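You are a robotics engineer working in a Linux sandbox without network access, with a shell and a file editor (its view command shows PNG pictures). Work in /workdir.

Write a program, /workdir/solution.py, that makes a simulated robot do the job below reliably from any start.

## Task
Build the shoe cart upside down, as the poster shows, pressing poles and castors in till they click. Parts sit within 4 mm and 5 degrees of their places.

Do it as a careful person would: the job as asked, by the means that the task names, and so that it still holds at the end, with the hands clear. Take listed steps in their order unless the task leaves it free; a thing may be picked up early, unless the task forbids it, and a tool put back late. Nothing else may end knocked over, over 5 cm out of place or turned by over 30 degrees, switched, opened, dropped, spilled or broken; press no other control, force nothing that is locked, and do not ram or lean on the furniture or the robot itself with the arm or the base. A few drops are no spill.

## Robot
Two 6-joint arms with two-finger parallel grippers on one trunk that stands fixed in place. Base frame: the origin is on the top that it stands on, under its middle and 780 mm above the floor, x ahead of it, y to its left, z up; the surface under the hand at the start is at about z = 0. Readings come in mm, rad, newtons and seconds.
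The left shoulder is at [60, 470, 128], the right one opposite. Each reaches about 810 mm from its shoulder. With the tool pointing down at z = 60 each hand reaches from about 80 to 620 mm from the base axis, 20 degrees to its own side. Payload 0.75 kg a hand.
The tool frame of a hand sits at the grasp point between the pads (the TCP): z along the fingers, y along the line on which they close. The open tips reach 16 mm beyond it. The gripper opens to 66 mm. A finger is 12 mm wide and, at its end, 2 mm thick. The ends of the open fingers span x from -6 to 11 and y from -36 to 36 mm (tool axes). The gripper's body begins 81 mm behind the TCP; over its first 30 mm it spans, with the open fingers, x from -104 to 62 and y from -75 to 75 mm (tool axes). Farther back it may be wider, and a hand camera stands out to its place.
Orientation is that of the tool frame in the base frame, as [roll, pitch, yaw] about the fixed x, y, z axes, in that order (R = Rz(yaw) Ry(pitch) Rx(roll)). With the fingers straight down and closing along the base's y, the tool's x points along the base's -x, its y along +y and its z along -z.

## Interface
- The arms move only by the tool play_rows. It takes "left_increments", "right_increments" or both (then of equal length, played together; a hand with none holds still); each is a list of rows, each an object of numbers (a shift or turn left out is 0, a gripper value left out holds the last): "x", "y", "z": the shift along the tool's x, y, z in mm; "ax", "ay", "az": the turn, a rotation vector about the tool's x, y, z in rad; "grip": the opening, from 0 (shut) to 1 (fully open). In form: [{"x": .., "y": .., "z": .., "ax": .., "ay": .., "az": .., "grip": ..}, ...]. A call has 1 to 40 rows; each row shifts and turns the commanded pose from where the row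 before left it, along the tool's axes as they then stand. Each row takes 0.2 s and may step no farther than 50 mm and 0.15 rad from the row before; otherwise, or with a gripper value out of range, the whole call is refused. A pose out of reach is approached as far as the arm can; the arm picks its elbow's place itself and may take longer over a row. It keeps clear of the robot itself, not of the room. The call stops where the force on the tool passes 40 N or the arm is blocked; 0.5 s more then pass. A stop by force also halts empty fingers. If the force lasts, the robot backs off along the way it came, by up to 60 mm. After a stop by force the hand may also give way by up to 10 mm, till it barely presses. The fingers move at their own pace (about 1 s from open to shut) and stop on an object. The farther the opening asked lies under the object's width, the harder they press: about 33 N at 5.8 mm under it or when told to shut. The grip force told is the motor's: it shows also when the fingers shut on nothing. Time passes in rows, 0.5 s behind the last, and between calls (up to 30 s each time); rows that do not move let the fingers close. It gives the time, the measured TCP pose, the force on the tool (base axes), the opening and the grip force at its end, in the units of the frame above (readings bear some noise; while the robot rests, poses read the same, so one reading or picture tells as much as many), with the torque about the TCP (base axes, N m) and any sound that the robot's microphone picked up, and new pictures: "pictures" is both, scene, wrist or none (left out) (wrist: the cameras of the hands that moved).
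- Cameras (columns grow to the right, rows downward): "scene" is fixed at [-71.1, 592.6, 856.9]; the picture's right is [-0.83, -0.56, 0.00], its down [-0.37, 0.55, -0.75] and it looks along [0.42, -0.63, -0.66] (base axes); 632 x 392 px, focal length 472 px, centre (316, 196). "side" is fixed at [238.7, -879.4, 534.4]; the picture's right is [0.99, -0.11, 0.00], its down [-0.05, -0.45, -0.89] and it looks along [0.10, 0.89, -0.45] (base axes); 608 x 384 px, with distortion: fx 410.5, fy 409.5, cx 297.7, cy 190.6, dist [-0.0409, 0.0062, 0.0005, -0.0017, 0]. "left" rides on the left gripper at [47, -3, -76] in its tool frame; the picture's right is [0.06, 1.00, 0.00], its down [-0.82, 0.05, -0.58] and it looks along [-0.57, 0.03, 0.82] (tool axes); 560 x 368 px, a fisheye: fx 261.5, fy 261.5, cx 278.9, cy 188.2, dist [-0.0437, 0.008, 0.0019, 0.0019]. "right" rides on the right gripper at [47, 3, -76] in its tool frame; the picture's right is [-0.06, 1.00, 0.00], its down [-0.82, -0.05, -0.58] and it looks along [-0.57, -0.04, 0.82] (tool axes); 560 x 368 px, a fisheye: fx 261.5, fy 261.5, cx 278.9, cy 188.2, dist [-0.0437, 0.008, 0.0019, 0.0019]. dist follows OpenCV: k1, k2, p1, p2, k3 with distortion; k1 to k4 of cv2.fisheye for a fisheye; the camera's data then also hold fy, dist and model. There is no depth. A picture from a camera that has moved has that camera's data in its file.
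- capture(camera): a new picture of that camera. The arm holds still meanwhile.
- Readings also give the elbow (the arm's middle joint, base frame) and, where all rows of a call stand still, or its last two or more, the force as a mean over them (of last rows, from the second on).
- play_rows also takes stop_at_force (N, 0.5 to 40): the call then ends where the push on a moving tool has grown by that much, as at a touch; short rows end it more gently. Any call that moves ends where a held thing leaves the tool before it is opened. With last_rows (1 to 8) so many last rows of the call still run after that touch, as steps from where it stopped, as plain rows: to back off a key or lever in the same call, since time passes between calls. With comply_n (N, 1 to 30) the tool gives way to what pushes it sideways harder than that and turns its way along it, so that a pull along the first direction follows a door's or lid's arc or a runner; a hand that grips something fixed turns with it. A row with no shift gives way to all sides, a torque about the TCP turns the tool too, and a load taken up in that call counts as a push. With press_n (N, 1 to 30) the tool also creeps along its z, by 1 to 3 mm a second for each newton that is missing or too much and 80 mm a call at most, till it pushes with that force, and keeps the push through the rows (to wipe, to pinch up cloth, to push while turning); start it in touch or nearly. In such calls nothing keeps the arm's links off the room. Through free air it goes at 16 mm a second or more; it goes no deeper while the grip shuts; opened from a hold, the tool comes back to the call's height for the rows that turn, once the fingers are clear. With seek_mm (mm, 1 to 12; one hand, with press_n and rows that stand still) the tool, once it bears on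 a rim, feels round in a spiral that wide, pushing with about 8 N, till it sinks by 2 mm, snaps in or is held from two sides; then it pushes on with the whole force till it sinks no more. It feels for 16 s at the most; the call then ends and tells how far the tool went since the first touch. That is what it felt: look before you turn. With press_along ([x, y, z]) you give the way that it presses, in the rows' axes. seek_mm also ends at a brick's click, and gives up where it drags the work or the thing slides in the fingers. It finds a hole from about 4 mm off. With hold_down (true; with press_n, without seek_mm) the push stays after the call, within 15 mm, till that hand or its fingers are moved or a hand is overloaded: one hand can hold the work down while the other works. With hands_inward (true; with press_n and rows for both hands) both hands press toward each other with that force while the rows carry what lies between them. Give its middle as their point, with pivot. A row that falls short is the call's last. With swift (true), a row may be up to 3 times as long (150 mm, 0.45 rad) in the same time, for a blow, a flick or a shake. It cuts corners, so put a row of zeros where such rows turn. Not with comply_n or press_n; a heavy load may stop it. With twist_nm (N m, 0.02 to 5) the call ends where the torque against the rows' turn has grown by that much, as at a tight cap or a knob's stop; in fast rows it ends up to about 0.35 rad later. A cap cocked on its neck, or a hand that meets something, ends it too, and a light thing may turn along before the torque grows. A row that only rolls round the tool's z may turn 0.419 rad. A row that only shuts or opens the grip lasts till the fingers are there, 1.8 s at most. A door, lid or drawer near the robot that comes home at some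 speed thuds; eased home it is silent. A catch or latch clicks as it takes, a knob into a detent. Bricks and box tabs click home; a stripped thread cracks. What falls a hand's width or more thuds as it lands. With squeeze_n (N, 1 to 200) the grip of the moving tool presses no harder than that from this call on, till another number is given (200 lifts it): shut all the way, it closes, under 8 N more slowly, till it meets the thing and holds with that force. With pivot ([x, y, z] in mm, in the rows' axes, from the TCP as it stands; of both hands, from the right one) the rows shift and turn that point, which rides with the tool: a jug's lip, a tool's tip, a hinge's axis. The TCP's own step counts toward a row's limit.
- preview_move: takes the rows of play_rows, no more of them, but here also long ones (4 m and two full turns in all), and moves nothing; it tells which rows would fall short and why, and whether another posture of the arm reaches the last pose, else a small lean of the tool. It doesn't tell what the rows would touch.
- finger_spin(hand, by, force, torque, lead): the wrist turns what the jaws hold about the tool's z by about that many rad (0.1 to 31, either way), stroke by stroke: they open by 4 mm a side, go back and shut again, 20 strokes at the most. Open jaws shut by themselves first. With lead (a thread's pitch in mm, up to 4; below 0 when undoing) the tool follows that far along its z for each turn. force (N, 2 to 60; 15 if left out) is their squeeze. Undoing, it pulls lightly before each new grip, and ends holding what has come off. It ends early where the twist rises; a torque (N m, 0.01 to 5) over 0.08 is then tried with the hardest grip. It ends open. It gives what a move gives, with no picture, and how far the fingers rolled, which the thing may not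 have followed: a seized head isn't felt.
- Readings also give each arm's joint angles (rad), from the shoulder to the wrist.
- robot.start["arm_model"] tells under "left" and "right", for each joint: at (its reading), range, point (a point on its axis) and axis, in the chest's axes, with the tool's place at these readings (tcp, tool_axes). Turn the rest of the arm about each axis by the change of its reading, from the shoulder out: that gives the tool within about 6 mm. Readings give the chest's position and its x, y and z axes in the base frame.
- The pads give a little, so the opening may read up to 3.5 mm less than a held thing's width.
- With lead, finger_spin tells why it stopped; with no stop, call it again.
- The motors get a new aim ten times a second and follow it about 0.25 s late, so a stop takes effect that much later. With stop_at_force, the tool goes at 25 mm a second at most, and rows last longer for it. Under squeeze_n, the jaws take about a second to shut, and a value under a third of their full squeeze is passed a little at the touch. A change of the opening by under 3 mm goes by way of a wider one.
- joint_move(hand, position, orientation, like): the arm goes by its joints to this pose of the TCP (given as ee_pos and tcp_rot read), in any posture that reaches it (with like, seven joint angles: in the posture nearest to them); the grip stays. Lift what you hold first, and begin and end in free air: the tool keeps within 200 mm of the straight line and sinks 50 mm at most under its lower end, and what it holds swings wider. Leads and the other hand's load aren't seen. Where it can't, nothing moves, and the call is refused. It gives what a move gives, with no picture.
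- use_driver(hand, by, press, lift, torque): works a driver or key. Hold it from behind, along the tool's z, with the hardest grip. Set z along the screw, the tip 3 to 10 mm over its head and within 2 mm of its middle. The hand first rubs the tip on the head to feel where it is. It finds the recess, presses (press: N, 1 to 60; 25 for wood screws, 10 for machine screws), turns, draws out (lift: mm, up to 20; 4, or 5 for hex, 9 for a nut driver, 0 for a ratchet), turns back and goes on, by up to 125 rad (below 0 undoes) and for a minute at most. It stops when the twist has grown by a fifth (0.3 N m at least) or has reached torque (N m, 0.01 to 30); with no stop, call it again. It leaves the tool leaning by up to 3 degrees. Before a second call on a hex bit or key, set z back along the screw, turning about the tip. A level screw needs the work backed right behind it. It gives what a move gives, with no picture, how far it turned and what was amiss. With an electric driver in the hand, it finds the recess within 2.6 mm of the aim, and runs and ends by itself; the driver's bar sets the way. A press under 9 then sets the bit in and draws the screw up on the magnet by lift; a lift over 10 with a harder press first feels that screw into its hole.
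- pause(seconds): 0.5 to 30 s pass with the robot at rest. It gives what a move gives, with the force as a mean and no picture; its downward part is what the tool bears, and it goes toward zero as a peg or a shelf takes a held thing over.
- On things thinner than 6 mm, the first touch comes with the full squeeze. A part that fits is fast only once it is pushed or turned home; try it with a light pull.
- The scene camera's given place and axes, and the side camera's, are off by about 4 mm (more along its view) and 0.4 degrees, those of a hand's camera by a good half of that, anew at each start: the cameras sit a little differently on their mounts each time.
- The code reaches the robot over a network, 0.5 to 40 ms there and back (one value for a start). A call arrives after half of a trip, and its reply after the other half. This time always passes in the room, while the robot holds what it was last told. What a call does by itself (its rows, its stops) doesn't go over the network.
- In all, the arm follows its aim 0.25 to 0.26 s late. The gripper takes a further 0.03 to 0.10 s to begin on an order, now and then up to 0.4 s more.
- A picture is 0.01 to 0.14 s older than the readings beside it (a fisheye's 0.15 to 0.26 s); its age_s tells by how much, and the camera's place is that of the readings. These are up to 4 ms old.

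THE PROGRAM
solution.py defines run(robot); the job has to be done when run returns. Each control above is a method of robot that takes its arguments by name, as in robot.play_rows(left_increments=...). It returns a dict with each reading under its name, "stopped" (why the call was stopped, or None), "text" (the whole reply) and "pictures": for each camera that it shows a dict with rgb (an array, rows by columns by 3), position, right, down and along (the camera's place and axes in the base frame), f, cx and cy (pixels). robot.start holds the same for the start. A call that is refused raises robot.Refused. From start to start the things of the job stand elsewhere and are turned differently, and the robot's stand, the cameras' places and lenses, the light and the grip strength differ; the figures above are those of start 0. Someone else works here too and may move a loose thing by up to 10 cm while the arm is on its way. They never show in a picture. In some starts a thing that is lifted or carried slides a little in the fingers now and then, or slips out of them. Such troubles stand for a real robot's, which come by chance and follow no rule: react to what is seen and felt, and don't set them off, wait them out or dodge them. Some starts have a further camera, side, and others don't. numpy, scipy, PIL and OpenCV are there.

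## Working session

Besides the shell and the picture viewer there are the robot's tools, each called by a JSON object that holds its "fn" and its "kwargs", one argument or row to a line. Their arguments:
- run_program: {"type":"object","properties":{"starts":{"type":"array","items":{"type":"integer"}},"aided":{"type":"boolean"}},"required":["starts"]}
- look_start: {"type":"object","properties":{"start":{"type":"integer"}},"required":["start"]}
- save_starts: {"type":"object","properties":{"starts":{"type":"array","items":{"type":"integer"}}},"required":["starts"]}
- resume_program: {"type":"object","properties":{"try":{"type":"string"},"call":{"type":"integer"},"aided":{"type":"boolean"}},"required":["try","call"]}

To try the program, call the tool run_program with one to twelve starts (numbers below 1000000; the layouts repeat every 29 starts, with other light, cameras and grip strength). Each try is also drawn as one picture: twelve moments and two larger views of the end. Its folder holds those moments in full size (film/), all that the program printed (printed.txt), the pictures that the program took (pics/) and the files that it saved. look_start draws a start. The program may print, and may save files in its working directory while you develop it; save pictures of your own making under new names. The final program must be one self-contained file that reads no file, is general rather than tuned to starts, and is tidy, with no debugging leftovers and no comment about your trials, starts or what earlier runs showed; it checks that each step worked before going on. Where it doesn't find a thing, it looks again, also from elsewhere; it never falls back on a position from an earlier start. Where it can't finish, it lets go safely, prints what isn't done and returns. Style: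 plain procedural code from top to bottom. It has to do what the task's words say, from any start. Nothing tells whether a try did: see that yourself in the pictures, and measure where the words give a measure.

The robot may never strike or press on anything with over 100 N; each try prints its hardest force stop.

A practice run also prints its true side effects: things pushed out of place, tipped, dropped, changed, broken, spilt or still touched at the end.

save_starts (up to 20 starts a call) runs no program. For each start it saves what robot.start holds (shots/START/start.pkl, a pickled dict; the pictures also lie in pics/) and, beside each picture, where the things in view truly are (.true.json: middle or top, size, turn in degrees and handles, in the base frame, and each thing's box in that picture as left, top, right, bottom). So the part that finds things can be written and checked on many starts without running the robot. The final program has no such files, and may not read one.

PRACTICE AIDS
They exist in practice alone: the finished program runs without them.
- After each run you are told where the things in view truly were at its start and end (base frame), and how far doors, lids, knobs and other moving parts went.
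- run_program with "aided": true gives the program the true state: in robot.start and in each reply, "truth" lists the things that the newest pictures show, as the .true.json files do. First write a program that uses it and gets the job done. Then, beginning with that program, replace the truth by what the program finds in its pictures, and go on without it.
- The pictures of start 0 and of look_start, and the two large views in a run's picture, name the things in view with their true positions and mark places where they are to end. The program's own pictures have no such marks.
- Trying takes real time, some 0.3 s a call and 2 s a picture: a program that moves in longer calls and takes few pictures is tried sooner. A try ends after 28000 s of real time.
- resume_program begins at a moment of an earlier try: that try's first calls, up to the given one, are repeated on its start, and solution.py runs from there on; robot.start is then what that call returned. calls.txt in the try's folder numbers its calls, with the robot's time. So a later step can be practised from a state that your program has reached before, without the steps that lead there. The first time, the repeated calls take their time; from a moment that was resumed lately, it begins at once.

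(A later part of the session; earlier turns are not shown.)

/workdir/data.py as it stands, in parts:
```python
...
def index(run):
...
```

{"fn": "run_program", "kwargs": {
  "starts": [30,32,33,34,36,39,41,46],
  "aided": true
}}

```text
start 30: the program ran to its end; ended at 1245 s after 728 calls; force stops 0; side effects: none; picture: runs/032_start30/film.png
truly, at the start (base frame, mm): white cart shelf middle [385.0, 5.0, 17.0], turned 0.0 degrees; blue cart shelf middle [385.0, 270.0, 17.0], turned 0.0 degrees; castor sleeve middle [212.0, -184.0, 25.0], turned -11.0 degrees; castor sleeve middle [197.0, -290.0, 17.0], turned 43.0 degrees; castor sleeve middle [437.0, -147.0, 25.0], turned -90.0 degrees; castor sleeve middle [361.0, -143.0, 25.0], turned 178.0 degrees; cart pole middle [385.0, -273.0, 28.0], turned -90.0 degrees; castor middle [269.0, -173.0, 35.0], turned -90.0 degrees; cart pole middle [385.0, -313.0, 28.0], turned -90.0 degrees; castor middle [463.0, -232.0, 26.0], turned 45.0 degrees; cart pole middle [385.0, -353.0, 28.0], turned -90.0 degrees; castor middle [626.0, -169.0, 31.0], turned -69.0 degrees; cart pole middle [385.0, -393.0, 28.0], turned -90.0 degrees; castor middle [524.0, -173.0, 35.0], turned -90.0 degrees; first cart wheel pair middle [271.0, -173.0, 59.0], turned to 0.0 degrees (shut 0.0, open 360.0); spray bottle trigger middle [616.0, 462.0, 225.0], turned to -0.0 degrees (shut 0.0, open 20.0)
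truly, at the end (base frame, mm): white cart shelf middle [389.0, 4.0, 17.0], turned 0.0 degrees; blue cart shelf middle [389.0, 4.0, 285.0], turned 180.0 degrees; castor sleeve middle [222.0, -97.0, 319.0], turned -12.0 degrees; castor sleeve middle [223.0, 106.0, 319.0], turned -67.0 degrees; castor sleeve middle [555.0, 106.0, 318.0], turned -120.0 degrees; castor sleeve middle [555.0, -97.0, 318.0], turned 104.0 degrees; cart pole middle [555.0, 106.0, 162.0], turned -54.0 degrees; castor middle [565.0, -93.0, 343.0], turned -63.0 degrees; cart pole middle [222.0, 106.0, 162.0], turned 16.0 degrees; castor middle [561.0, 96.0, 343.0], turned -152.0 degrees; cart pole middle [222.0, -97.0, 162.0], turned -90.0 degrees; castor middle [217.0, 115.0, 343.0], turned 32.0 degrees; cart pole middle [555.0, -97.0, 162.0], turned -90.0 degrees; castor middle [233.0, -94.0, 343.0], turned -75.0 degrees; lid of the brown polish middle [280.0, -480.0, 16.0], turned -80.0 degrees; sponge middle [290.0, 500.0, 16.0]
truly, parts that move: first cart wheel pair turns from 0 (shut) to 360 (open) degrees: 0 at the start, -0.2 to 0 on the way, -0.1 at the end; spray bottle trigger turns from 0 (shut) to 20 (open) degrees: -0 at the start, -0 to -0 on the way, -0 at the end; fourth cart wheel pair turns from 0 (shut) to 360 (open) degrees: 0 at the start, 0 to 0.9 on the way, 0.7 at the end; second cart wheel pair turns from 0 (shut) to 360 (open) degrees: -3.5 at the start, -6.4 to 5.8 on the way, 5.8 at the end; third cart wheel pair turns from 0 (shut) to 360 (open) degrees: -18.5 at the start, -19.1 to -18.5 on the way, -19.1 at the end

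start 32: the program ran to its end; ended at 1410 s after 813 calls; force stops 0; side effects: none; picture: runs/032_start32/film.png
truly, at the start (base frame, mm): white cart shelf middle [385.0, 5.0, 17.0], turned 0.0 degrees; blue cart shelf middle [385.0, 270.0, 17.0], turned 0.0 degrees; castor sleeve middle [176.0, -322.0, 11.0], turned -87.0 degrees; castor sleeve middle [598.0, -99.0, 17.0], turned -9.0 degrees; castor sleeve middle [598.0, -230.0, 17.0], turned -1.0 degrees; castor sleeve middle [600.0, -51.0, 17.0], turned -133.0 degrees; cart pole middle [385.0, -273.0, 28.0], turned -90.0 degrees; castor middle [275.0, -159.0, 28.0], turned 180.0 degrees; cart pole middle [385.0, -313.0, 28.0], turned -90.0 degrees; castor middle [281.0, -218.0, 16.0], turned 86.0 degrees; cart pole middle [385.0, -353.0, 28.0], turned -90.0 degrees; castor middle [186.0, -132.0, 18.0], turned 118.0 degrees; cart pole middle [385.0, -393.0, 28.0], turned -90.0 degrees; castor middle [445.0, -221.0, 26.0], turned 49.0 degrees; sponge middle [290.0, 500.0, 16.0]; lid of the brown polish middle [280.0, -480.0, 16.0], turned -80.0 degrees
truly, at the end (base frame, mm): white cart shelf middle [383.0, 1.0, 17.0], turned 0.0 degrees; blue cart shelf middle [383.0, 1.0, 285.0], turned 180.0 degrees; castor sleeve middle [549.0, -101.0, 319.0], turned 153.0 degrees; castor sleeve middle [216.0, -100.0, 319.0], turned -99.0 degrees; castor sleeve middle [217.0, 103.0, 319.0], turned -16.0 degrees; castor sleeve middle [550.0, 101.0, 319.0], turned -113.0 degrees; cart pole middle [216.0, -100.0, 162.0], turned -91.0 degrees; castor middle [211.0, -109.0, 343.0], turned 149.0 degrees; cart pole middle [550.0, 101.0, 162.0], turned -31.0 degrees; castor middle [555.0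, -92.0, 343.0], turned -33.0 degrees; cart pole middle [217.0, 103.0, 162.0], turned 13.0 degrees; castor middle [504.0, 302.0, 22.0], turned 66.0 degrees; cart pole middle [549.0, -102.0, 162.0], turned -92.0 degrees; castor middle [214.0, 92.0, 343.0], turned 164.0 degrees; sponge middle [290.0, 500.0, 16.0]; lid of the brown polish middle [280.0, -480.0, 16.0], turned -80.0 degrees
truly, parts that move: first cart wheel pair turns from 0 (shut) to 360 (open) degrees: 0 at the start, 0 to 1.1 on the way, 0.3 at the end; third cart wheel pair turns from 0 (shut) to 360 (open) degrees: -7 at the start, -55 to -2.2 on the way, -55 at the end; second cart wheel pair turns from 0 (shut) to 360 (open) degrees: -1.6 at the start, -1.9 to -0.3 on the way, -1.9 at the end; fourth cart wheel pair turns from 0 (shut) to 360 (open) degrees: 3.7 at the start, -0.5 to 3.7 on the way, 0.1 at the end; middle drawer of the bench slides from 0 (shut) to 360 (open) mm: 0 at the start, 0 to 0 on the way, 0 at the end; spray bottle trigger turns from 0 (shut) to 20 (open) degrees: -0 at the start, -0 to -0 on the way, -0 at the end; right drawer of the bench slides from 0 (shut) to 360 (open) mm: 0 at the start, 0 to 0 on the way, 0 at the end

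start 33: the program ran to its end; ended at 87 s after 45 calls; force stops 0; side effects: none; picture: runs/032_start33/film.png
truly, at the start (base frame, mm): white cart shelf middle [382.0, 113.0, 17.0], turned -2.0 degrees; blue cart shelf middle [455.0, 290.0, 31.0], turned -9.0 degrees; castor sleeve middle [210.0, -25.0, 11.0], turned -170.0 degrees; castor sleeve middle [308.0, -133.0, 25.0], turned 55.0 degrees; castor sleeve middle [381.0, -136.0, 25.0], turned 38.0 degrees; castor sleeve middle [594.0, -137.0, 17.0], turned -150.0 degrees; cart pole middle [385.0, -174.0, 28.0], turned -90.0 degrees; castor middle [164.0, -99.0, 8.0], turned 99.0 degrees; cart pole middle [385.0, -214.0, 28.0], turned -90.0 degrees; castor middle [512.0, -39.0, 26.0], turned 90.0 degrees; cart pole middle [385.0, -254.0, 28.0], turned -90.0 degrees; castor middle [480.0, -133.0, 16.0], turned -89.0 degrees; cart pole middle [385.0, -294.0, 28.0], turned -90.0 degrees; castor middle [576.0, -30.0, 18.0], turned 52.0 degrees; cart parts board middle [385.0, -179.0, 14.0], turned -90.0 degrees; sponge middle [290.0, 600.0, 16.0]
truly, at the end (base frame, mm): white cart shelf middle [382.0, 113.0, 17.0], turned -2.0 degrees; blue cart shelf middle [455.0, 290.0, 31.0], turned -9.0 degrees; castor sleeve middle [210.0, -25.0, 11.0], turned -170.0 degrees; castor sleeve middle [308.0, -133.0, 25.0], turned 55.0 degrees; castor sleeve middle [381.0, -136.0, 25.0], turned 38.0 degrees; castor sleeve middle [594.0, -137.0, 17.0], turned -150.0 degrees; cart pole middle [385.0, -174.0, 28.0], turned -90.0 degrees; castor middle [164.0, -99.0, 8.0], turned 99.0 degrees; cart pole middle [385.0, -214.0, 28.0], turned -90.0 degrees; castor middle [512.0, -39.0, 26.0],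 turned 90.0 degrees; cart pole middle [385.0, -254.0, 28.0], turned -90.0 degrees; castor middle [480.0, -133.0, 16.0], turned -89.0 degrees; cart pole middle [385.0, -294.0, 28.0], turned -90.0 degrees; castor middle [576.0, -30.0, 18.0], turned 52.0 degrees; lid of the black polish middle [330.0, -480.0, 16.0], turned -115.0 degrees; tin of black shoe polish middle [330.0, -480.0, 8.0], turned -115.0 degrees

start 34: the program ran to its end; ended at 1558 s after 898 calls; force stops 0; side effects: none; picture: runs/032_start34/film.png
truly, at the start (base frame, mm): white cart shelf middle [385.0, 55.0, 17.0], turned 0.0 degrees; blue cart shelf middle [385.0, 320.0, 17.0], turned 0.0 degrees; castor sleeve middle [169.0, -91.0, 11.0], turned -87.0 degrees; castor sleeve middle [322.0, -151.0, 25.0], turned -106.0 degrees; castor sleeve middle [404.0, -145.0, 25.0], turned 167.0 degrees; castor sleeve middle [590.0, -235.0, 17.0], turned 74.0 degrees; cart pole middle [383.0, -205.0, 28.0], turned -90.0 degrees; castor middle [268.0, -104.0, 35.0], turned -90.0 degrees; cart pole middle [382.0, -245.0, 28.0], turned -90.0 degrees; castor middle [353.0, -105.0, 35.0], turned -90.0 degrees; cart pole middle [382.0, -285.0, 28.0], turned -90.0 degrees; castor middle [439.0, -92.0, 28.0], turned 170.0 degrees; cart pole middle [382.0, -325.0, 28.0], turned -90.0 degrees; castor middle [578.0, -97.0, 8.0], turned -150.0 degrees; first cart wheel pair middle [269.0, -104.0, 59.0], turned to -0.0 degrees (shut 0.0, open 360.0); second cart wheel pair middle [354.0, -105.0, 59.0], turned to -0.0 degrees (shut 0.0, open 360.0)
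truly, at the end (base frame, mm): white cart shelf middle [385.0, 54.0, 17.0], turned -1.0 degrees; blue cart shelf middle [385.0, 54.0, 285.0], turned 179.0 degrees; castor sleeve middle [552.0, 154.0, 319.0], turned 12.0 degrees; castor sleeve middle [550.0, -50.0, 319.0], turned 164.0 degrees; castor sleeve middle [220.0, 157.0, 319.0], turned 159.0 degrees; castor sleeve middle [217.0, -46.0, 319.0], turned 150.0 degrees; cart pole middle [217.0, -45.0, 162.0], turned -66.0 degrees; castor middle [230.0, 155.0, 343.0], turned -106.0 degrees; cart pole middle [219.0, 158.0, 162.0], turned 19.0 degrees; castor middle [226.0, -51.0, 343.0], turned -123.0 degrees; cart pole middle [550.0, -49.0, 162.0], turned -82.0 degrees; castor middle [553.0, 143.0, 343.0], turned -179.0 degrees; cart pole middle [552.0, 154.0, 162.0], turned -3.0 degrees; castor middle [553.0, -39.0, 343.0], turned -14.0 degrees; lid of the brown polish middle [280.0, -430.0, 16.0], turned -80.0 degrees; sponge middle [290.0, 550.0, 16.0]
truly, parts that move: first cart wheel pair turns from 0 (shut) to 360 (open) degrees: -0 at the start, -0.8 to -0 on the way, -0.7 at the end; second cart wheel pair turns from 0 (shut) to 360 (open) degrees: -0 at the start, -1.3 to -0 on the way, -1.3 at the end; fourth cart wheel pair turns from 0 (shut) to 360 (open) degrees: 6.1 at the start, -1.7 to 6.1 on the way, -1.7 at the end; third cart wheel pair turns from 0 (shut) to 360 (open) degrees: -0.8 at the start, -1.1 to 2.2 on the way, 2.2 at the end; middle drawer of the bench slides from 0 (shut) to 360 (open) mm: 0 at the start, 0 to 0 on the way, 0 at the end; spray bottle trigger turns from 0 (shut) to 20 (open) degrees: -0 at the start, -0 to -0 on the way, -0 at the end; right drawer of the bench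 slides from 0 (shut) to 360 (open) mm: 0 at the start, 0 to 0 on the way, 0 at the end

start 36: the program ran to its end; ended at 1821 s after 1021 calls; force stops 0; side effects: none; picture: runs/032_start36/film.png
truly, at the start (base frame, mm): white cart shelf middle [384.0, 15.0, 17.0], turned -3.0 degrees; blue cart shelf middle [385.0, 270.0, 17.0], turned 0.0 degrees; castor sleeve middle [238.0, -222.0, 25.0], turned -158.0 degrees; castor sleeve middle [380.0, -218.0, 25.0], turned 109.0 degrees; castor sleeve middle [328.0, -222.0, 25.0], turned 122.0 degrees; castor sleeve middle [601.0, -169.0, 11.0], turned 76.0 degrees; cart pole middle [383.0, -265.0, 28.0], turned -92.0 degrees; castor middle [276.0, -116.0, 22.0], turned 88.0 degrees; cart pole middle [382.0, -305.0, 28.0], turned -92.0 degrees; castor middle [194.0, -184.0, 23.0], turned -2.0 degrees; cart pole middle [381.0, -345.0, 28.0], turned -92.0 degrees; castor middle [490.0, -221.0, 16.0], turned -2.0 degrees; cart pole middle [379.0, -385.0, 28.0], turned -92.0 degrees; castor middle [628.0, -269.0, 8.0], turned 178.0 degrees; sponge middle [290.0, 500.0, 16.0]; cart parts board middle [383.0, -270.0, 14.0], turned -92.0 degrees
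truly, at the end (base frame, mm): white cart shelf middle [388.0, 12.0, 17.0], turned -2.0 degrees; blue cart shelf middle [388.0, 12.0, 285.0], turned 178.0 degrees; castor sleeve middle [551.0, -94.0, 319.0], turned 75.0 degrees; castor sleeve middle [557.0, 109.0, 319.0], turned 24.0 degrees; castor sleeve middle [218.0, -84.0, 319.0], turned 172.0 degrees; castor sleeve middle [225.0, 118.0, 319.0], turned -30.0 degrees; cart pole middle [224.0, 119.0, 162.0], turned 35.0 degrees; castor middle [219.0, 128.0, 343.0], turned 28.0 degrees; cart pole middle [557.0, 109.0, 162.0], turned -53.0 degrees; castor middle [557.0, 98.0, 343.0], turned 179.0 degrees; cart pole middle [551.0, -94.0, 162.0], turned -96.0 degrees; castor middle [555.0, -83.0, 343.0], turned -18.0 degrees; cart pole middle [219.0, -84.0, 162.0], turned -70.0 degrees; castor middle [228.0, -79.0, 343.0], turned -61.0 degrees; lid of the brown polish middle [280.0, -480.0, 16.0], turned -80.0 degrees; sponge middle [290.0, 500.0, 16.0]
truly, parts that move: second cart wheel pair turns from 0 (shut) to 360 (open) degrees: 3.6 at the start, 3.6 to 55.2 on the way, 54.4 at the end; first cart wheel pair turns from 0 (shut) to 360 (open) degrees: 12.4 at the start, -411.6 to 12.4 on the way, -402.3 at the end; third cart wheel pair turns from 0 (shut) to 360 (open) degrees: -8.2 at the start, -8.9 to -7.8 on the way, -8.9 at the end; fourth cart wheel pair turns from 0 (shut) to 360 (open) degrees: 11 at the start, 10.6 to 11 on the way, 10.6 at the end; spray bottle trigger turns from 0 (shut) to 20 (open) degrees: -0 at the start, -0 to -0 on the way, -0 at the end

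start 39: the program ran to its end; ended at 1290 s after 750 calls; force stops 0; side effects: none; picture: runs/032_start39/film.png
truly, at the start (base frame, mm): white cart shelf middle [335.0, 5.0, 17.0], turned 0.0 degrees; blue cart shelf middle [335.0, 270.0, 17.0], turned 0.0 degrees; castor sleeve middle [251.0, -226.0, 25.0], turned -14.0 degrees; castor sleeve middle [131.0, -179.0, 11.0], turned 89.0 degrees; castor sleeve middle [148.0, -265.0, 17.0], turned -9.0 degrees; castor sleeve middle [538.0, -233.0, 17.0], turned 177.0 degrees; cart pole middle [335.0, -273.0, 28.0], turned -90.0 degrees; castor middle [403.0, -234.0, 16.0], turned 91.0 degrees; cart pole middle [335.0, -313.0, 28.0], turned -90.0 degrees; castor middle [304.0, -173.0, 35.0], turned -90.0 degrees; cart pole middle [335.0, -353.0, 28.0], turned -90.0 degrees; castor middle [389.0, -173.0, 35.0], turned -90.0 degrees; cart pole middle [335.0, -393.0, 28.0], turned -90.0 degrees; castor middle [456.0, -154.0, 28.0], turned 121.0 degrees; spray bottle trigger middle [566.0, 462.0, 225.0], turned to -0.0 degrees (shut 0.0, open 20.0); second cart wheel pair middle [306.0, -173.0, 59.0], turned to -0.0 degrees (shut 0.0, open 360.0)
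truly, at the end (base frame, mm): white cart shelf middle [337.0, 5.0, 17.0], turned 0.0 degrees; blue cart shelf middle [337.0, 5.0, 285.0], turned 180.0 degrees; castor sleeve middle [503.0, -97.0, 319.0], turned -119.0 degrees; castor sleeve middle [171.0, 107.0, 319.0], turned 104.0 degrees; castor sleeve middle [503.0, 107.0, 319.0], turned -9.0 degrees; castor sleeve middle [171.0, -97.0, 319.0], turned -159.0 degrees; cart pole middle [504.0, -97.0, 162.0], turned -96.0 degrees; castor middle [179.0, 115.0, 343.0], turned -45.0 degrees; cart pole middle [504.0, 106.0, 162.0], turned -16.0 degrees; castor middle [504.0, 95.0, 343.0], turned -178.0 degrees; cart pole middle [171.0, -96.0, 162.0], turned -90.0 degrees; castor middle [512.0, -89.0, 343.0], turned -46.0 degrees; cart pole middle [171.0, 107.0, 162.0], turned -5.0 degrees; castor middle [168.0, -107.0, 343.0], turned 165.0 degrees; lid of the brown polish middle [230.0, -480.0, 16.0], turned -80.0 degrees; spray bottle trigger middle [566.0, 462.0, 225.0], turned to -0.0 degrees (shut 0.0, open 20.0)
truly, parts that move: spray bottle trigger turns from 0 (shut) to 20 (open) degrees: -0 at the start, -0 to -0 on the way, -0 at the end; second cart wheel pair turns from 0 (shut) to 360 (open) degrees: -0 at the start, -0 to 1 on the way, 0.1 at the end; third cart wheel pair turns from 0 (shut) to 360 (open) degrees: -0 at the start, -0 to 1.2 on the way, 1.2 at the end; fourth cart wheel pair turns from 0 (shut) to 360 (open) degrees: 0.5 at the start, 0.5 to 3.6 on the way, 3.1 at the end; first cart wheel pair turns from 0 (shut) to 360 (open) degrees: -1.6 at the start, -1.6 to -0.7 on the way, -1.3 at the end; right drawer of the bench slides from 0 (shut) to 360 (open) mm: 0 at the start, 0 to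 0 on the way, 0 at the end

start 41: the program ran to its end; ended at 1497 s after 883 calls; force stops 0; side effects: none; picture: runs/032_start41/film.png
truly, at the start (base frame, mm): white cart shelf middle [385.0, 8.0, 21.0], turned 0.0 degrees; blue cart shelf middle [385.0, 270.0, 17.0], turned 0.0 degrees; castor sleeve middle [245.0, -214.0, 25.0], turned 92.0 degrees; castor sleeve middle [548.0, -220.0, 11.0], turned -93.0 degrees; castor sleeve middle [377.0, -195.0, 25.0], turned -87.0 degrees; castor sleeve middle [424.0, -186.0, 25.0], turned 77.0 degrees; cart pole middle [337.0, -245.0, 28.0], turned -87.0 degrees; castor middle [216.0, -152.0, 35.0], turned -87.0 degrees; cart pole middle [340.0, -285.0, 28.0], turned -87.0 degrees; castor middle [301.0, -147.0, 35.0], turned -87.0 degrees; cart pole middle [342.0, -325.0, 28.0], turned -87.0 degrees; castor middle [602.0, -155.0, 8.0], turned -9.0 degrees; cart pole middle [345.0, -365.0, 28.0], turned -87.0 degrees; castor middle [544.0, -182.0, 18.0], turned 148.0 degrees; second cart wheel pair middle [302.0, -147.0, 59.0], turned to -0.0 degrees (shut 0.0, open 360.0); spray bottle trigger middle [616.0, 462.0, 225.0], turned to -0.0 degrees (shut 0.0, open 20.0)
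truly, at the end (base frame, mm): white cart shelf middle [389.0, 11.0, 21.0], turned -1.0 degrees; blue cart shelf middle [389.0, 21.0, 288.0], turned 179.0 degrees; castor sleeve middle [224.0, 126.0, 319.0], turned 8.0 degrees; castor sleeve middle [554.0, -81.0, 326.0], turned 152.0 degrees; castor sleeve middle [221.0, -77.0, 326.0], turned 136.0 degrees; castor sleeve middle [556.0, 122.0, 319.0], turned -64.0 degrees; cart pole middle [223.0, 120.0, 162.0], turned 9.0 degrees; castor middle [232.0, -74.0, 351.0], turned -75.0 degrees; cart pole middle [556.0, 116.0, 163.0], turned -61.0 degrees; castor middle [556.0, 112.0, 345.0], turned 179.0 degrees; cart pole middle [554.0, -87.0, 170.0], turned -16.0 degrees; castor middle [560.0, -71.0, 350.0], turned -30.0 degrees; cart pole middle [221.0, -83.0, 170.0], turned -86.0 degrees; castor middle [218.0, 117.0, 345.0], turned 151.0 degrees; sponge middle [290.0, 500.0, 16.0]; lid of the brown polish middle [280.0, -480.0, 16.0], turned -80.0 degrees
truly, parts that move: second cart wheel pair turns from 0 (shut) to 360 (open) degrees: -0 at the start, -0.7 to 0.4 on the way, -0.5 at the end; spray bottle trigger turns from 0 (shut) to 20 (open) degrees: -0 at the start, -0 to -0 on the way, -0 at the end; first cart wheel pair turns from 0 (shut) to 360 (open) degrees: -0 at the start, -1 to 0.8 on the way, -0.9 at the end; fourth cart wheel pair turns from 0 (shut) to 360 (open) degrees: -16 at the start, -17.7 to -15.5 on the way, -17.5 at the end; third cart wheel pair turns from 0 (shut) to 360 (open) degrees: 6.1 at the start, 4.7 to 6.9 on the way, 4.7 at the end

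start 46: the program ran to its end; ended at 1745 s after 993 calls; force stops 0; side effects: none; picture: runs/032_start46/film.png
truly, at the start (base frame, mm): white cart shelf middle [335.0, 55.0, 17.0], turned 0.0 degrees; blue cart shelf middle [343.0, 319.0, 17.0], turned 0.0 degrees; castor sleeve middle [432.0, -187.0, 25.0], turned -2.0 degrees; castor sleeve middle [501.0, -97.0, 25.0], turned 138.0 degrees; castor sleeve middle [555.0, -127.0, 17.0], turned 76.0 degrees; castor sleeve middle [534.0, -150.0, 11.0], turned -89.0 degrees; cart pole middle [335.0, -223.0, 28.0], turned -90.0 degrees; castor middle [146.0, -134.0, 23.0], turned 0.0 degrees; cart pole middle [335.0, -263.0, 28.0], turned -90.0 degrees; castor middle [304.0, -123.0, 35.0], turned -90.0 degrees; cart pole middle [335.0, -303.0, 28.0], turned -90.0 degrees; castor middle [425.0, -109.0, 28.0], turned -170.0 degrees; cart pole middle [335.0, -343.0, 28.0], turned -90.0 degrees; castor middle [576.0, -64.0, 8.0], turned -1.0 degrees; spray bottle trigger middle [566.0, 513.0, 225.0], turned to -0.0 degrees (shut 0.0, open 20.0); lid of the black polish middle [280.0, -530.0, 16.0], turned -115.0 degrees
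truly, at the end (base frame, mm): white cart shelf middle [336.0, 55.0, 17.0], turned 0.0 degrees; blue cart shelf middle [336.0, 55.0, 285.0], turned -180.0 degrees; castor sleeve middle [503.0, -46.0, 319.0], turned -23.0 degrees; castor sleeve middle [501.0, 157.0, 319.0], turned 176.0 degrees; castor sleeve middle [170.0, -47.0, 319.0], turned 59.0 degrees; castor sleeve middle [169.0, 155.0, 319.0], turned -140.0 degrees; cart pole middle [503.0, -46.0, 162.0], turned -90.0 degrees; castor middle [179.0, 152.0, 345.0], turned -108.0 degrees; cart pole middle [169.0, 155.0, 162.0], turned 25.0 degrees; castor middle [499.0, 147.0, 343.0], turned 164.0 degrees; cart pole middle [170.0, -48.0, 162.0], turned -59.0 degrees; castor middle [175.0, -38.0, 343.0], turned -30.0 degrees; cart pole middle [502.0, 157.0, 162.0], turned -19.0 degrees; castor middle [505.0, -35.0, 343.0], turned -14.0 degrees; lid of the black polish middle [280.0, -530.0, 16.0], turned -115.0 degrees; spray bottle trigger middle [566.0, 513.0, 225.0], turned to -0.0 degrees (shut 0.0, open 20.0)
truly, parts that move: spray bottle trigger turns from 0 (shut) to 20 (open) degrees: -0 at the start, -0 to -0 on the way, -0 at the end; second cart wheel pair turns from 0 (shut) to 360 (open) degrees: -0 at the start, -1.4 to 0.1 on the way, -1.4 at the end; third cart wheel pair turns from 0 (shut) to 360 (open) degrees: 0.5 at the start, 0.5 to 2.9 on the way, 2 at the end; first cart wheel pair turns from 0 (shut) to 360 (open) degrees: 1.4 at the start, -4.7 to 3 on the way, -4.2 at the end; fourth cart wheel pair turns from 0 (shut) to 360 (open) degrees: 8.4 at the start, 8.4 to 9.8 on the way, 9.7 at the end; middle drawer of the bench slides from 0 (shut) to 360 (open) mm: 0 at the start,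 0 to 0 on the way, 0 at the end
```

```bash
cd /workdir; for s in 30 32 33 34 36 39 41 46; do echo "=== $s"; grep -E 'trying|giving|NOCLICK|FAKED|STOPPED|thud|Error|not fitted|is built|not quite|stopped' runs/032_start$s/out.txt | cut -c1-200; grep -c HEARD runs/032_start$s/out.txt; grep rss runs/032_start$s/out.txt | tail -1; done; cat runs/032_start33/out.txt | cut -c1-250
```

```text
=== 30
the cart is built
8
[725 2086s]   rss 313
=== 32
[588 1766s]   NOCLICK 1
[610 1826s]   NOCLICK 2
[634 1900s]   NOCLICK 3
[634 1900s]   FAKED CLICK
[635 1901s]   HEARD ['heard: thud']
the cart is built
8
[810 2347s]   rss 369
=== 33
giving up: the left arm could not be calibrated
not fitted yet: pole, blue shelf, sleeve, castor
0
=== 34
trying again: the left hand does not see the sleeve
trying again: the left hand does not see the sleeve
[392 1221s]   HEARD ['heard: thud']
[393 1222s]   STOPPED stopped in row 3 (right hand): the held thing left the tool; the commanded pose is now the measured one
[394 1223s]  ! put_down the right arm stopped: stopped in row 3 (right hand): the held thing left the tool; the commanded pose is now the measured one
[394 1223s] ! fit_next the right arm stopped: stopped in row 3 (right hand): the held thing left the tool; the commanded pose is now the measured one
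trying again: the right arm stopped: stopped in row 3 (right hand): the held thing left the tool; the commanded pose is now the measured one
trying again: the sleeve slipped out of the left hand
the cart is built
9
[895 2527s]   rss 319
=== 36
trying again: the left hand does not see the sleeve
trying again: the left hand does not see the sleeve
trying again: the left hand does not see the sleeve
trying again: the left hand does not see the sleeve
trying again: the castor is not where it was
[872 2844s]   NOCLICK 1
[896 2926s]   NOCLICK 2
trying again: out of the right arm's reach
the cart is built
8
[1018 3285s]   rss 292
=== 39
[706 2166s]   NOCLICK 1
[726 2208s]   NOCLICK 2
the cart is built
8
[747 2250s]   rss 334
=== 41
trying again: the pole or its seat is not seen
trying again: the left hand does not see the sleeve
trying again: the left hand does not see the sleeve
the cart is built
10
[880 2514s]   rss 366
=== 46
trying again: the castor is not where it was
the cart is built
9
[990 2832s]   rss 297
[2 2s] > find_shelves
[6 11s] < find_shelves white [386.7  42.1  -0.2] -0.87 blue [473.3 281.   -0.2] | true [455.0, 290.0, 31.0] y-9 t7 mine [473.4 281.   16.8]
[6 11s] > calibrate
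[43 128s] ! calibrate the left arm could not be calibrated
giving up: the left arm could not be calibrated
not fitted yet: pole, blue shelf, sleeve, castor
[45 133s] end
```

View /workdir/runs/032_start30/film.png

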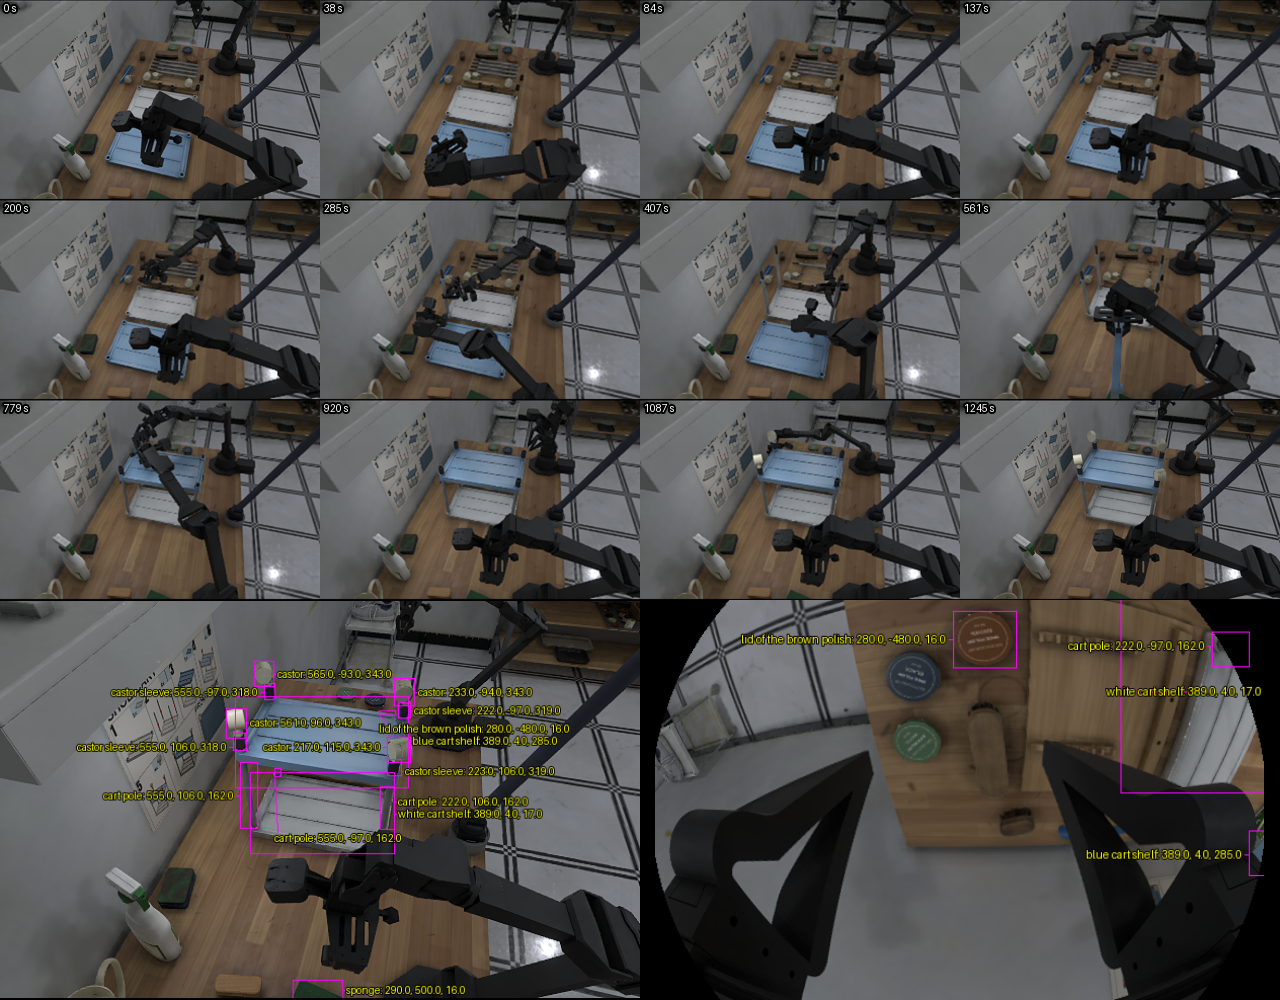

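```bash
cd /workdir; cat > t83.py <<'E'
import sys,re,glob
for f in sorted(glob.glob('runs/%s_start*/out.txt'%sys.argv[1])):
    on=False
    for l in open(f):
        if '> insert' in l:
            on=sys.argv[2] in l
            if on: print(f[9:16],l.strip()[:110])
        if on and '< sight' in l: s=l
        if on and '< poise' in l: p=l
        if on and '< press' in l: print('     S',re.sub(r'\s+',' ',s[s.index('sight')+5:s.index('|') if '|' in s else None]));print('     P',re.sub(r'\s+',' ',p[p.index('off'):]),re.sub(r'\s+',' ',l[l.index('height'):])[:230])
        if on and ('HEARD' in l or 'NOCL' in l or '!' in l): print('        ',l.strip()[:100])
E
python t83.py 032 castor
```

```text
start30 [561 1644s]  > insert castor left 0 w35 [-6. -0. 46.] z[ 1.  -0.  -0.1]
         [584 1712s]    HEARD ['heard: snap']
     S  v137 off [-0.2 -0.8 6.8] tilt [0.1 0.2] local [3.1 1.8 0.1] doubt 0.3 sc [0.63, 0.55] 
     P off [-0.5 -0. 7.1] tilt [ 0.2 -0. ]  height 0.71 [-0.7 -0.9] F [ 4. -2.3 0.7] 11.6/2 5.5/1 2.1/3 1.4/5 0.7/10 -0.1/1 
start30 [602 1758s]  > insert castor right 1 w35 [-4.  0. 51.] z[ 0.9  0.  -0.5]
         [620 1818s]    HEARD ['heard: snap']
     S  v144 off [ 0.1 -0.4 12.3] tilt [0.1 0. ] local [ 5.3 4.9 -2.4] doubt 0.53 sc [0.59, 0.66] 
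     P off [0.8 0.2 7.9] tilt [-0. 0.2]  height 1.82 [-0.1 -1.1] F [ 0.5 0.1 -3.1] 11.9/4 7.6/4 1.8/4 1.8/3 1.8/2 1.8/-3 
start30 [659 1921s]  > insert castor left 2 w35 [ 4. -0. 50.] z[-0.3 -0.  -0.9]
         [679 1982s]    HEARD ['heard: snap']
     S  v156 off [-1.5 -1.4 9.1] tilt [-0.2 -0.1] local [ 4.8 -3. -1.4] doubt 0.75 sc [0.51, 0.58] 
     P off [-0.4 0. 8. ] tilt [-0.1 -0.2]  height 0.76 [-0.6 -0.2] F [ 0. 3.5 -7.9] 11.8/5 7.5/5 2.5/5 2.5/7 1.9/4 0.8/13 0.8/-8 
start30 [699 2025s]  > insert castor right 3 w35 [ 1.  1. 47.] z[ 0.8  0.  -0.6]
         [722 2082s]    HEARD ['heard: snap']
     S  v166 off [-0. -0.1 6.7] tilt [-2.3 -0.3] local [ 1.2 3.1 -2. ] doubt 0.29 sc [0.54, 0.51] 
     P off [0.6 0.4 7.3] tilt [ 0.2 -0.1]  height 0.75 [0.8 0.5] F [ 1.2 -0.7 -2.1] 12.5/3 9.0/2 2.4/3 1.1/4 0.7/5 0.7/-2 
start32 [564 1695s]  > insert castor left 0 w35 [-4.  0. 49.] z[ 1.  -0.  -0.1]
     S  v138 off [-0.2 0.8 7.5] tilt [ 0.2 -0. ] local [-1.1 -2.6 -3.5] doubt 0.57 sc [0.58, 0.55] 
     P off [-0. 0.4 7.8] tilt [0.3 0.2]  height 1.57 [-0.6 2.6] F [-1.2 0.7 -0.4] 15.2/2 15.8/1 12.6/1 8.6/1 1.1/3 0.8/4 1.6/7 1.6/11 2.0/-0 
         [588 1766s]   NOCLICK 1
     S  v142 off [3.6 1.4 3.6] tilt [-0.5 1.1] local [-1.9 -2. 0.3] doubt 0.17 sc [0.56, 0.52] 
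     P off [-1. 0.3 7.8] tilt [0.2 0. ]  height -2.92 [-1.2 1.4] F [0.7 1.1 0.3] 13.8/1 12.4/1 12.0/2 10.0/0 1.8/2 -0.4/1 -1.1/3 -2.3/5 -2.1/6 -2.9/10 -2.9/0 
         [610 1826s]   NOCLICK 2
     S  v148 off [ 1.2 1.1 10.7] tilt [ 0.2 -0.2] local [-0.7 -2.8 -2.7] doubt 0.61 sc [0.5, 0.57] 
     P off [-0.7 -0.2 7.2] tilt [-0. -0.1]  height 3.27 [ 0.7 -0.1] F [0. 0.5 0.4] 12.6/1 9.2/2 3.5/6 3.8/7 3.3/9 3.3/12 3.3/18 2.8/0 
         [634 1900s]   NOCLICK 3
         [635 1901s]   HEARD ['heard: thud']
start32 [694 2059s]  > insert castor right 1 w35 [ 1. -0. 48.] z[1.  0.  0.2]
         [712 2113s]    HEARD ['heard: snap']
     S  v164 off [1.9 0.4 4.9] tilt [-0.4 -0.4] local [-1.5 1.3 -0.1] doubt 0.26 sc [0.58, 0.58] 
     P off [-0.4 -0.7 7.5] tilt [-0.1 0.3]  height 0.1 [-0.4 -1.9] F [3.3 1.9 0.6] 12.0/2 9.5/2 1.4/3 0.1/4 0.1/1 
start32 [750 2191s]  > insert castor left 2 w35 [-3.  0. 49.] z[ 0.6 -0.  -0.8]
         [770 2244s]    HEARD ['heard: snap']
     S  v176 off [-0.2 0. 7.6] tilt [-0. -0.4] local [ 1.2 -3. 0.6] doubt 0.19 sc [0.62, 0.62] 
     P off [-0.4 -0.3 7.7] tilt [0.3 0.2]  height 0.58 [-0.7 -0. ] F [ 0.5 -1. -2.7] 12.9/3 9.1/2 4.7/4 2.0/3 1.9/4 0.6/8 0.6/-3 
start32 [788 2275s]  > insert castor right 3 w35 [ 4. -0. 47.] z[-0.3 -0.  -0.9]
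         [807 2338s]    HEARD ['heard: snap']
     S  v183 off [ 3.4 -1.8 11.2] tilt [0.4 0.6] local [ 1.3 -0.6 -2.3] doubt 0.51 sc [0.57, 0.55] 
     P off [0.6 0.4 7. ] tilt [-0. -0.1]  height 1.23 [ 0. -0.5] F [ 0.4 1.4 -0.9] 11.8/4 7.3/5 2.8/4 2.0/6 1.2/6 1.2/-1 
start34 [666 1950s]  > insert castor left 0 w35 [-3.  0. 45.] z[0.9 0.  0.5]
         [686 2011s]    HEARD ['heard: snap']
     S  v157 off [0.1 0.6 6. ] tilt [ 0.2 -2.1] local [-0.7 3. 3.6] doubt 0.07 sc [0.55, 0.66] 
     P off [-0.1 0.1 8. ] tilt [-0.1 0.1]  height 0.12 [1.1 1.3] F [ 5.3 -2.1 3. ] 11.9/1 6.3/2 4.0/2 2.3/5 1.8/4 0.1/10 -0.1/3 
start34 [744 2127s]  > insert castor right 1 w35 [-3. -1. 43.] z[1. 0. 0.]
         [773 2196s]    HEARD ['heard: snap']
     S  v175 off [-0.8 0.4 9. ] tilt [-0.1 0.2] local [ 4.7 -1.5 0.5] doubt 0.37 sc [0.56, 0.56] 
     P off [ 0.2 -0.4 8.9] tilt [-0.1 -0. ]  height 0.19 [-2.9 0.8] F [-3.6 -1.7 -2.5] 14.8/1 12.5/1 12.3/0 11.2/1 11.3/0 3.8/1 0.8/6 0.3/8 0.2/10 0.1/-2 
start34 [812 2288s]  > insert castor left 2 w35 [ 3.  1. 44.] z[ 0.9 -0.   0.5]
         [831 2352s]    HEARD ['heard: snap']
     S  v187 off [2.8 0.5 5.8] tilt [-0.4 -0. ] local [-1. 3.2 2.9] doubt 0.5 sc [0.54, 0.42] 
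     P off [-0.1 0.2 7.6] tilt [0.2 0.2]  height 1.54 [0.5 1.6] F [ 2.4 -1.6 -1.8] 12.2/2 8.1/1 3.1/3 1.5/5 1.0/-2 
start34 [871 2456s]  > insert castor left 3 w35 [ 3. -0. 43.] z[ 0.9 -0.   0.5]
         [892 2522s]    HEARD ['heard: snap']
     S  v199 off [0.5 0. 6.2] tilt [-0.5 -0.1] local [0.1 2. 3.1] doubt 0.21 sc [0.53, 0.59] 
     P off [-0.6 0.4 7.7] tilt [ 0.2 -0.1]  height 1.98 [-0.6 0.5] F [0.7 3.7 1.4] 13.6/1 11.5/1 8.2/2 3.5/4 2.0/1 2.0/1 
start36 [807 2599s]  > insert castor left 0 w35 [-3. -0. 44.] z[ 0.8 -0.   0.6]
         [829 2724s]    HEARD ['heard: snap']
     S  v195 off [-0. 0. 7.8] tilt [0.3 0.3] local [ 0.7 1.7 -0.4] doubt 0.29 sc [0.49, 0.67] 
     P off [-0.4 0.6 8.6] tilt [-0.3 0. ]  height 0.68 [-0.8 0.6] F [-2.7 -1.2 -0.5] 11.9/1 8.1/1 2.4/2 2.5/4 0.7/9 0.7/-0 
start36 [846 2765s]  > insert castor right 1 w35 [ 0. -0. 46.] z[ 1.   0.  -0.1]
     S  v202 off [-2.4 0.7 9.6] tilt [0.5 1.1] local [ 4.3 -1.3 -3.4] doubt 0.01 sc [0.54, 0.47] 
     P off [-1.5 1. 7.9] tilt [ 0.3 -0.1]  height 0.19 [-4.4 0. ] F [4.3 2.5 3.3] 11.4/2 7.8/-0 1.9/1 1.9/1 0.9/-1 -0.5/8 0.2/10 0.2/10 0.2/3 
         [872 2844s]   NOCLICK 1
     S  v206 off [-1.2 3.9 7. ] tilt [0.4 0.2] local [ 3. -1.9 -4.1] doubt 0.03 sc [0.59, 0.5] 
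     P off [-1.2 0.8 8.8] tilt [-0.1 0. ]  height 0.95 [-2.9 1. ] F [-1.6 -0.3 0.1] 12.0/1 7.5/1 1.5/2 0.9/2 1.3/3 0.2/8 0.2/7 1.0/12 1.4/0 
         [896 2926s]   NOCLICK 2
         [915 2985s]    HEARD ['heard: snap']
     S  v210 off [ 2.7 -0.3 6.9] tilt [-0.2 -0.1] local [ 3.1 -2. -4.4] doubt 0.41 sc [0.6, 0.46] 
     P off [-0.2 -0.1 6.6] tilt [0.1 0.1]  height 1.08 [-0.6 0.5] F [-4.3 -1.1 -3.3] 13.7/2 10.9/2 6.2/1 5.4/1 2.4/3 1.9/4 1.1/6 0.3/-3 
start36 [954 3098s]  > insert castor left 2 w35 [ 4. -1. 48.] z[-0.3  0.  -0.9]
         [976 3179s]    HEARD ['heard: snap']
     S  v222 off [-2.4 -0.7 9.3] tilt [-0.1 -0. ] local [-2.1 -0.5 -1.3] doubt 0.83 sc [0.52, 0.47] 
     P off [-0.6 0.5 7.8] tilt [-0.1 -0.1]  height 0.74 [-1.2 -1.8] F [ 0.2 0.2 -1.3] 11.5/4 7.2/4 3.4/3 1.9/5 1.9/6 0.7/7 0.7/-1 
         [993 3218s]  ! pick out of the right arm's reach
         [993 3218s] ! fit_next out of the right arm's reach
start36 [996 3226s]  > insert castor right 3 w35 [ 6.  0. 44.] z[ 0.7  0.  -0.7]
         [1015 3280s]    HEARD ['heard: snap']
     S  v229 off [-1.3 2.1 9.7] tilt [-0.2 -0.1] local [-1. -0.7 -2. ] doubt 0.32 sc [0.62, 0.62] 
     P off [-0.5 -0.7 5.7] tilt [-0.1 0.1]  height 0.68 [ 0.1 -0.8] F [0.6 4.8 5.7] 11.1/3 6.3/3 1.7/4 0.7/6 0.7/5 0.7/6 
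start39 [542 1725s]  > insert castor left 0 w35 [-3. -0. 46.] z[0.9 0.  0.5]
         [563 1788s]    HEARD ['heard: snap']
     S  v127 off [-0.5 -0.5 6.6] tilt [0.1 0.8] local [ 4. -3.3 -2.4] doubt 0.26 sc [0.55, 0.67] 
     P off [0.2 0.7 9.7] tilt [ 0.3 -0.3]  height 2.14 [1. 1.3] F [-2.4 3. -2. ] 13.6/2 12.0/2 8.7/2 2.1/2 2.1/5 2.1/9 2.1/-2 
start39 [585 1843s]  > insert castor right 1 w35 [ 0.  1. 47.] z[ 0.8  0.  -0.6]
         [609 1916s]    HEARD ['heard: snap']
     S  v137 off [0.7 1. 9.2] tilt [-0.1 0.5] local [0.7 5.1 0.6] doubt 0.26 sc [0.54, 0.62] 
     P off [ 0.4 -0. 9.1] tilt [-0. -0.2]  height -0.13 [-0.4 -1.9] F [2.7 1.9 0.9] 13.4/3 10.8/3 1.8/3 1.5/5 -0.1/6 -0.1/1 
start39 [628 1957s]  > insert castor right 2 w35 [-2. -1. 48.] z[ 1.   0.  -0.1]
         [652 2031s]    HEARD ['heard: snap']
     S  v147 off [ 1.5 -0.7 7.5] tilt [0.6 0.2] local [-2.8 -0.6 -2.4] doubt 0.46 sc [0.51, 0.64] 
     P off [ 0.4 -0.7 8.1] tilt [-0.1 0. ]  height 4.04 [ 1.9 -0.4] F [-0.8 -1.3 -0.4] 10.9/2 4.7/3 3.7/4 4.0/9 4.0/-0 
start39 [670 2073s]  > insert castor right 3 w35 [ 3. -1. 49.] z[-0.4 -0.  -0.9]
     S  v158 off [-3.6 -0.4 8.5] tilt [0.1 0.4] local [-3.1 4.8 -1.5] doubt 0.4 sc [0.41, 0.53] 
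     P off [-0.2 0.8 8.1] tilt [0.1 0.1]  height 1.6 [ 0.5 -2.3] F [2.5 4.1 8.3] 11.2/4 6.6/4 3.8/5 2.9/7 2.7/10 1.9/10 1.6/14 2.1/8 
         [706 2166s]   NOCLICK 1
     S  v162 off [2.4 0.1 8.9] tilt [ 0. -0.4] local [-2.9 1.5 -1.1] doubt 0.14 sc [0.19, 0.58] 
     P off [ 0.1 -0.6 8.2] tilt [-0.2 -0.3]  height 1.48 [ 0.1 -0.6] F [ 0.3 0.4 -1.4] 13.1/4 10.8/4 5.6/3 3.7/5 3.7/6 3.7/4 2.7/7 1.4/12 1.5/16 1.5/-1 
         [726 2208s]   NOCLICK 2
         [744 2243s]    HEARD ['heard: snap']
     S  v166 off [ 2.6 -0.6 9.1] tilt [ 0.1 -0.4] local [-2.9 2.7 -1. ] doubt 0.67 sc [0.52, 0.56] 
     P off [-0.3 -0.7 10.1] tilt [ 0.1 -0.3]  height 1.72 [-0.6 0.3] F [ 1.4 -2.5 -6.9] 14.4/4 13.0/5 12.2/4 9.5/4 3.1/5 1.7/8 1.7/-7 
start41 [703 2076s]  > insert castor left 0 w35 [ 2. -1. 46.] z[ 0.8 -0.   0.5]
         [721 2133s]    HEARD ['heard: snap']
         [722 2137s]    HEARD ['heard: pop']
     S  v166 off [ 0.4 -0.8 3.9] tilt [ 0.3 -0. ] local [ 2.6 2.3 -1.7] doubt 0.1 sc [0.55, 0.54] 
     P off [ 0.8 -0.9 7.8] tilt [0.2 0.2]  height 1.23 [ 0.5 -0.3] F [-4.8 1.7 -1.6] 11.0/2 2.5/1 3.0/3 1.2/12 1.3/-2 
start41 [743 2172s]  > insert castor right 1 w35 [-6. -1. 51.] z[ 1.   0.  -0.2]
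         [770 2233s]    HEARD ['heard: snap']
     S  v176 off [ 0.4 -0.8 9.8] tilt [0. 0.4] local [-2. -0.4 -3.7] doubt 0.31 sc [0.58, 0.58] 
     P off [-0.1 0.9 9.9] tilt [ 0.1 -0. ]  height 2.12 [ 0.3 -3.1] F [ 0.1 -0.1 -2.5] 14.2/2 12.3/2 10.6/1 3.9/2 2.8/2 2.8/2 2.1/3 2.3/-2 
start41 [811 2334s]  > insert castor left 2 w35 [-2.  0. 48.] z[ 0.7  0.  -0.8]
         [836 2409s]    HEARD ['heard: snap']
         [837 2411s]    HEARD ['heard: pop']
     S  v191 off [ 0.1 -0.4 8.2] tilt [-0.3 -0.4] local [ 4.3 -0.9 -2.1] doubt 0.43 sc [0.53, 0.6] 
     P off [ 0.5 -0.2 8. ] tilt [-0. -0.1]  height 1.4 [-0.5 -1.4] F [-1.8 1.4 0.2] 13.0/3 9.4/2 4.6/2 3.0/4 2.4/5 1.4/6 1.5/0 
start41 [855 2451s]  > insert castor right 3 w35 [-16.   1.  52.] z[ 0.9  0.  -0.4]
         [877 2509s]    HEARD ['heard: snap']
     S  v198 off [0.3 0.2 9.1] tilt [-0.7 -0.5] local [-1. -0.7 -4.9] doubt 0.48 sc [0.54, 0.52] 
     P off [-0.1 -0.4 7.9] tilt [-0. 0.1]  height 1.31 [-0.4 -0.9] F [-1.9 -1. -1.7] 12.9/2 9.4/2 3.6/2 1.9/3 2.2/4 1.3/4 1.3/-2 
start46 [535 1636s]  > insert castor left 0 w35 [-1. -0. 43.] z[ 0.9 -0.   0.5]
         [553 1699s]    HEARD ['heard: snap']
     S  v128 off [3.2 2.6 2.4] tilt [0.2 0.3] local [ 1.4 1.2 -0.7] doubt 0.44 sc [0.58, 0.56] 
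     P off [-0.2 0.8 6.9] tilt [0. 0.1]  height -0.06 [0.3 1.8] F [ 3.9 -1.2 -0.6] 9.5/1 1.8/4 -0.1/6 -0.1/-1 
start46 [609 1846s]  > insert castor right 1 w35 [-1. -0. 46.] z[ 1.  -0.   0.2]
         [633 1917s]    HEARD ['heard: snap']
     S  v145 off [-0.7 0. 9.3] tilt [-0. 0.3] local [ 4.6 -4.6 -2.2] doubt 0.05 sc [0.59, 0.53] 
     P off [-0.1 0.1 7.9] tilt [ 0.1 -0.1]  height 2.17 [-1. 1.3] F [1.2 1.8 0.1] 12.7/2 9.7/1 3.2/4 3.1/6 2.2/10 2.2/0 
         [641 1940s]  ! pick the castor is not where it was
         [641 1940s] ! fit_next the castor is not where it was
start46 [888 2536s]  > insert castor left 2 w35 [ 1. -0. 46.] z[ 1.  -0.   0.2]
         [907 2604s]    HEARD ['heard: snap']
         [908 2608s]    HEARD ['heard: pop']
     S  v225 off [ 3.4 -0.5 4. ] tilt [-0.1 -0.4] local [-3.9 0.1 0.1] doubt 0.19 sc [0.63, 0.54] 
     P off [ 0.3 -0. 6.7] tilt [0. 0.2]  height -0.66 [1.3 1.4] F [-0.3 -1.6 -0.5] 11.0/1 7.1/1 1.7/3 -0.7/7 -0.7/-0 
start46 [968 2760s]  > insert castor right 3 w35 [-3. -0. 49.] z[ 0.6  0.  -0.8]
         [987 2824s]    HEARD ['heard: snap']
     S  v241 off [4. 0.7 8.2] tilt [-0.3 -1.1] local [-2. 2.5 -0.7] doubt 0.47 sc [0.59, 0.58] 
     P off [0. 0.3 7.8] tilt [ 0. -0.]  height 0.6 [ 1.5 -0.7] F [-0.4 -3.2 -4.4] 12.8/3 9.0/3 2.9/3 2.2/4 0.6/6 0.6/-4 
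```

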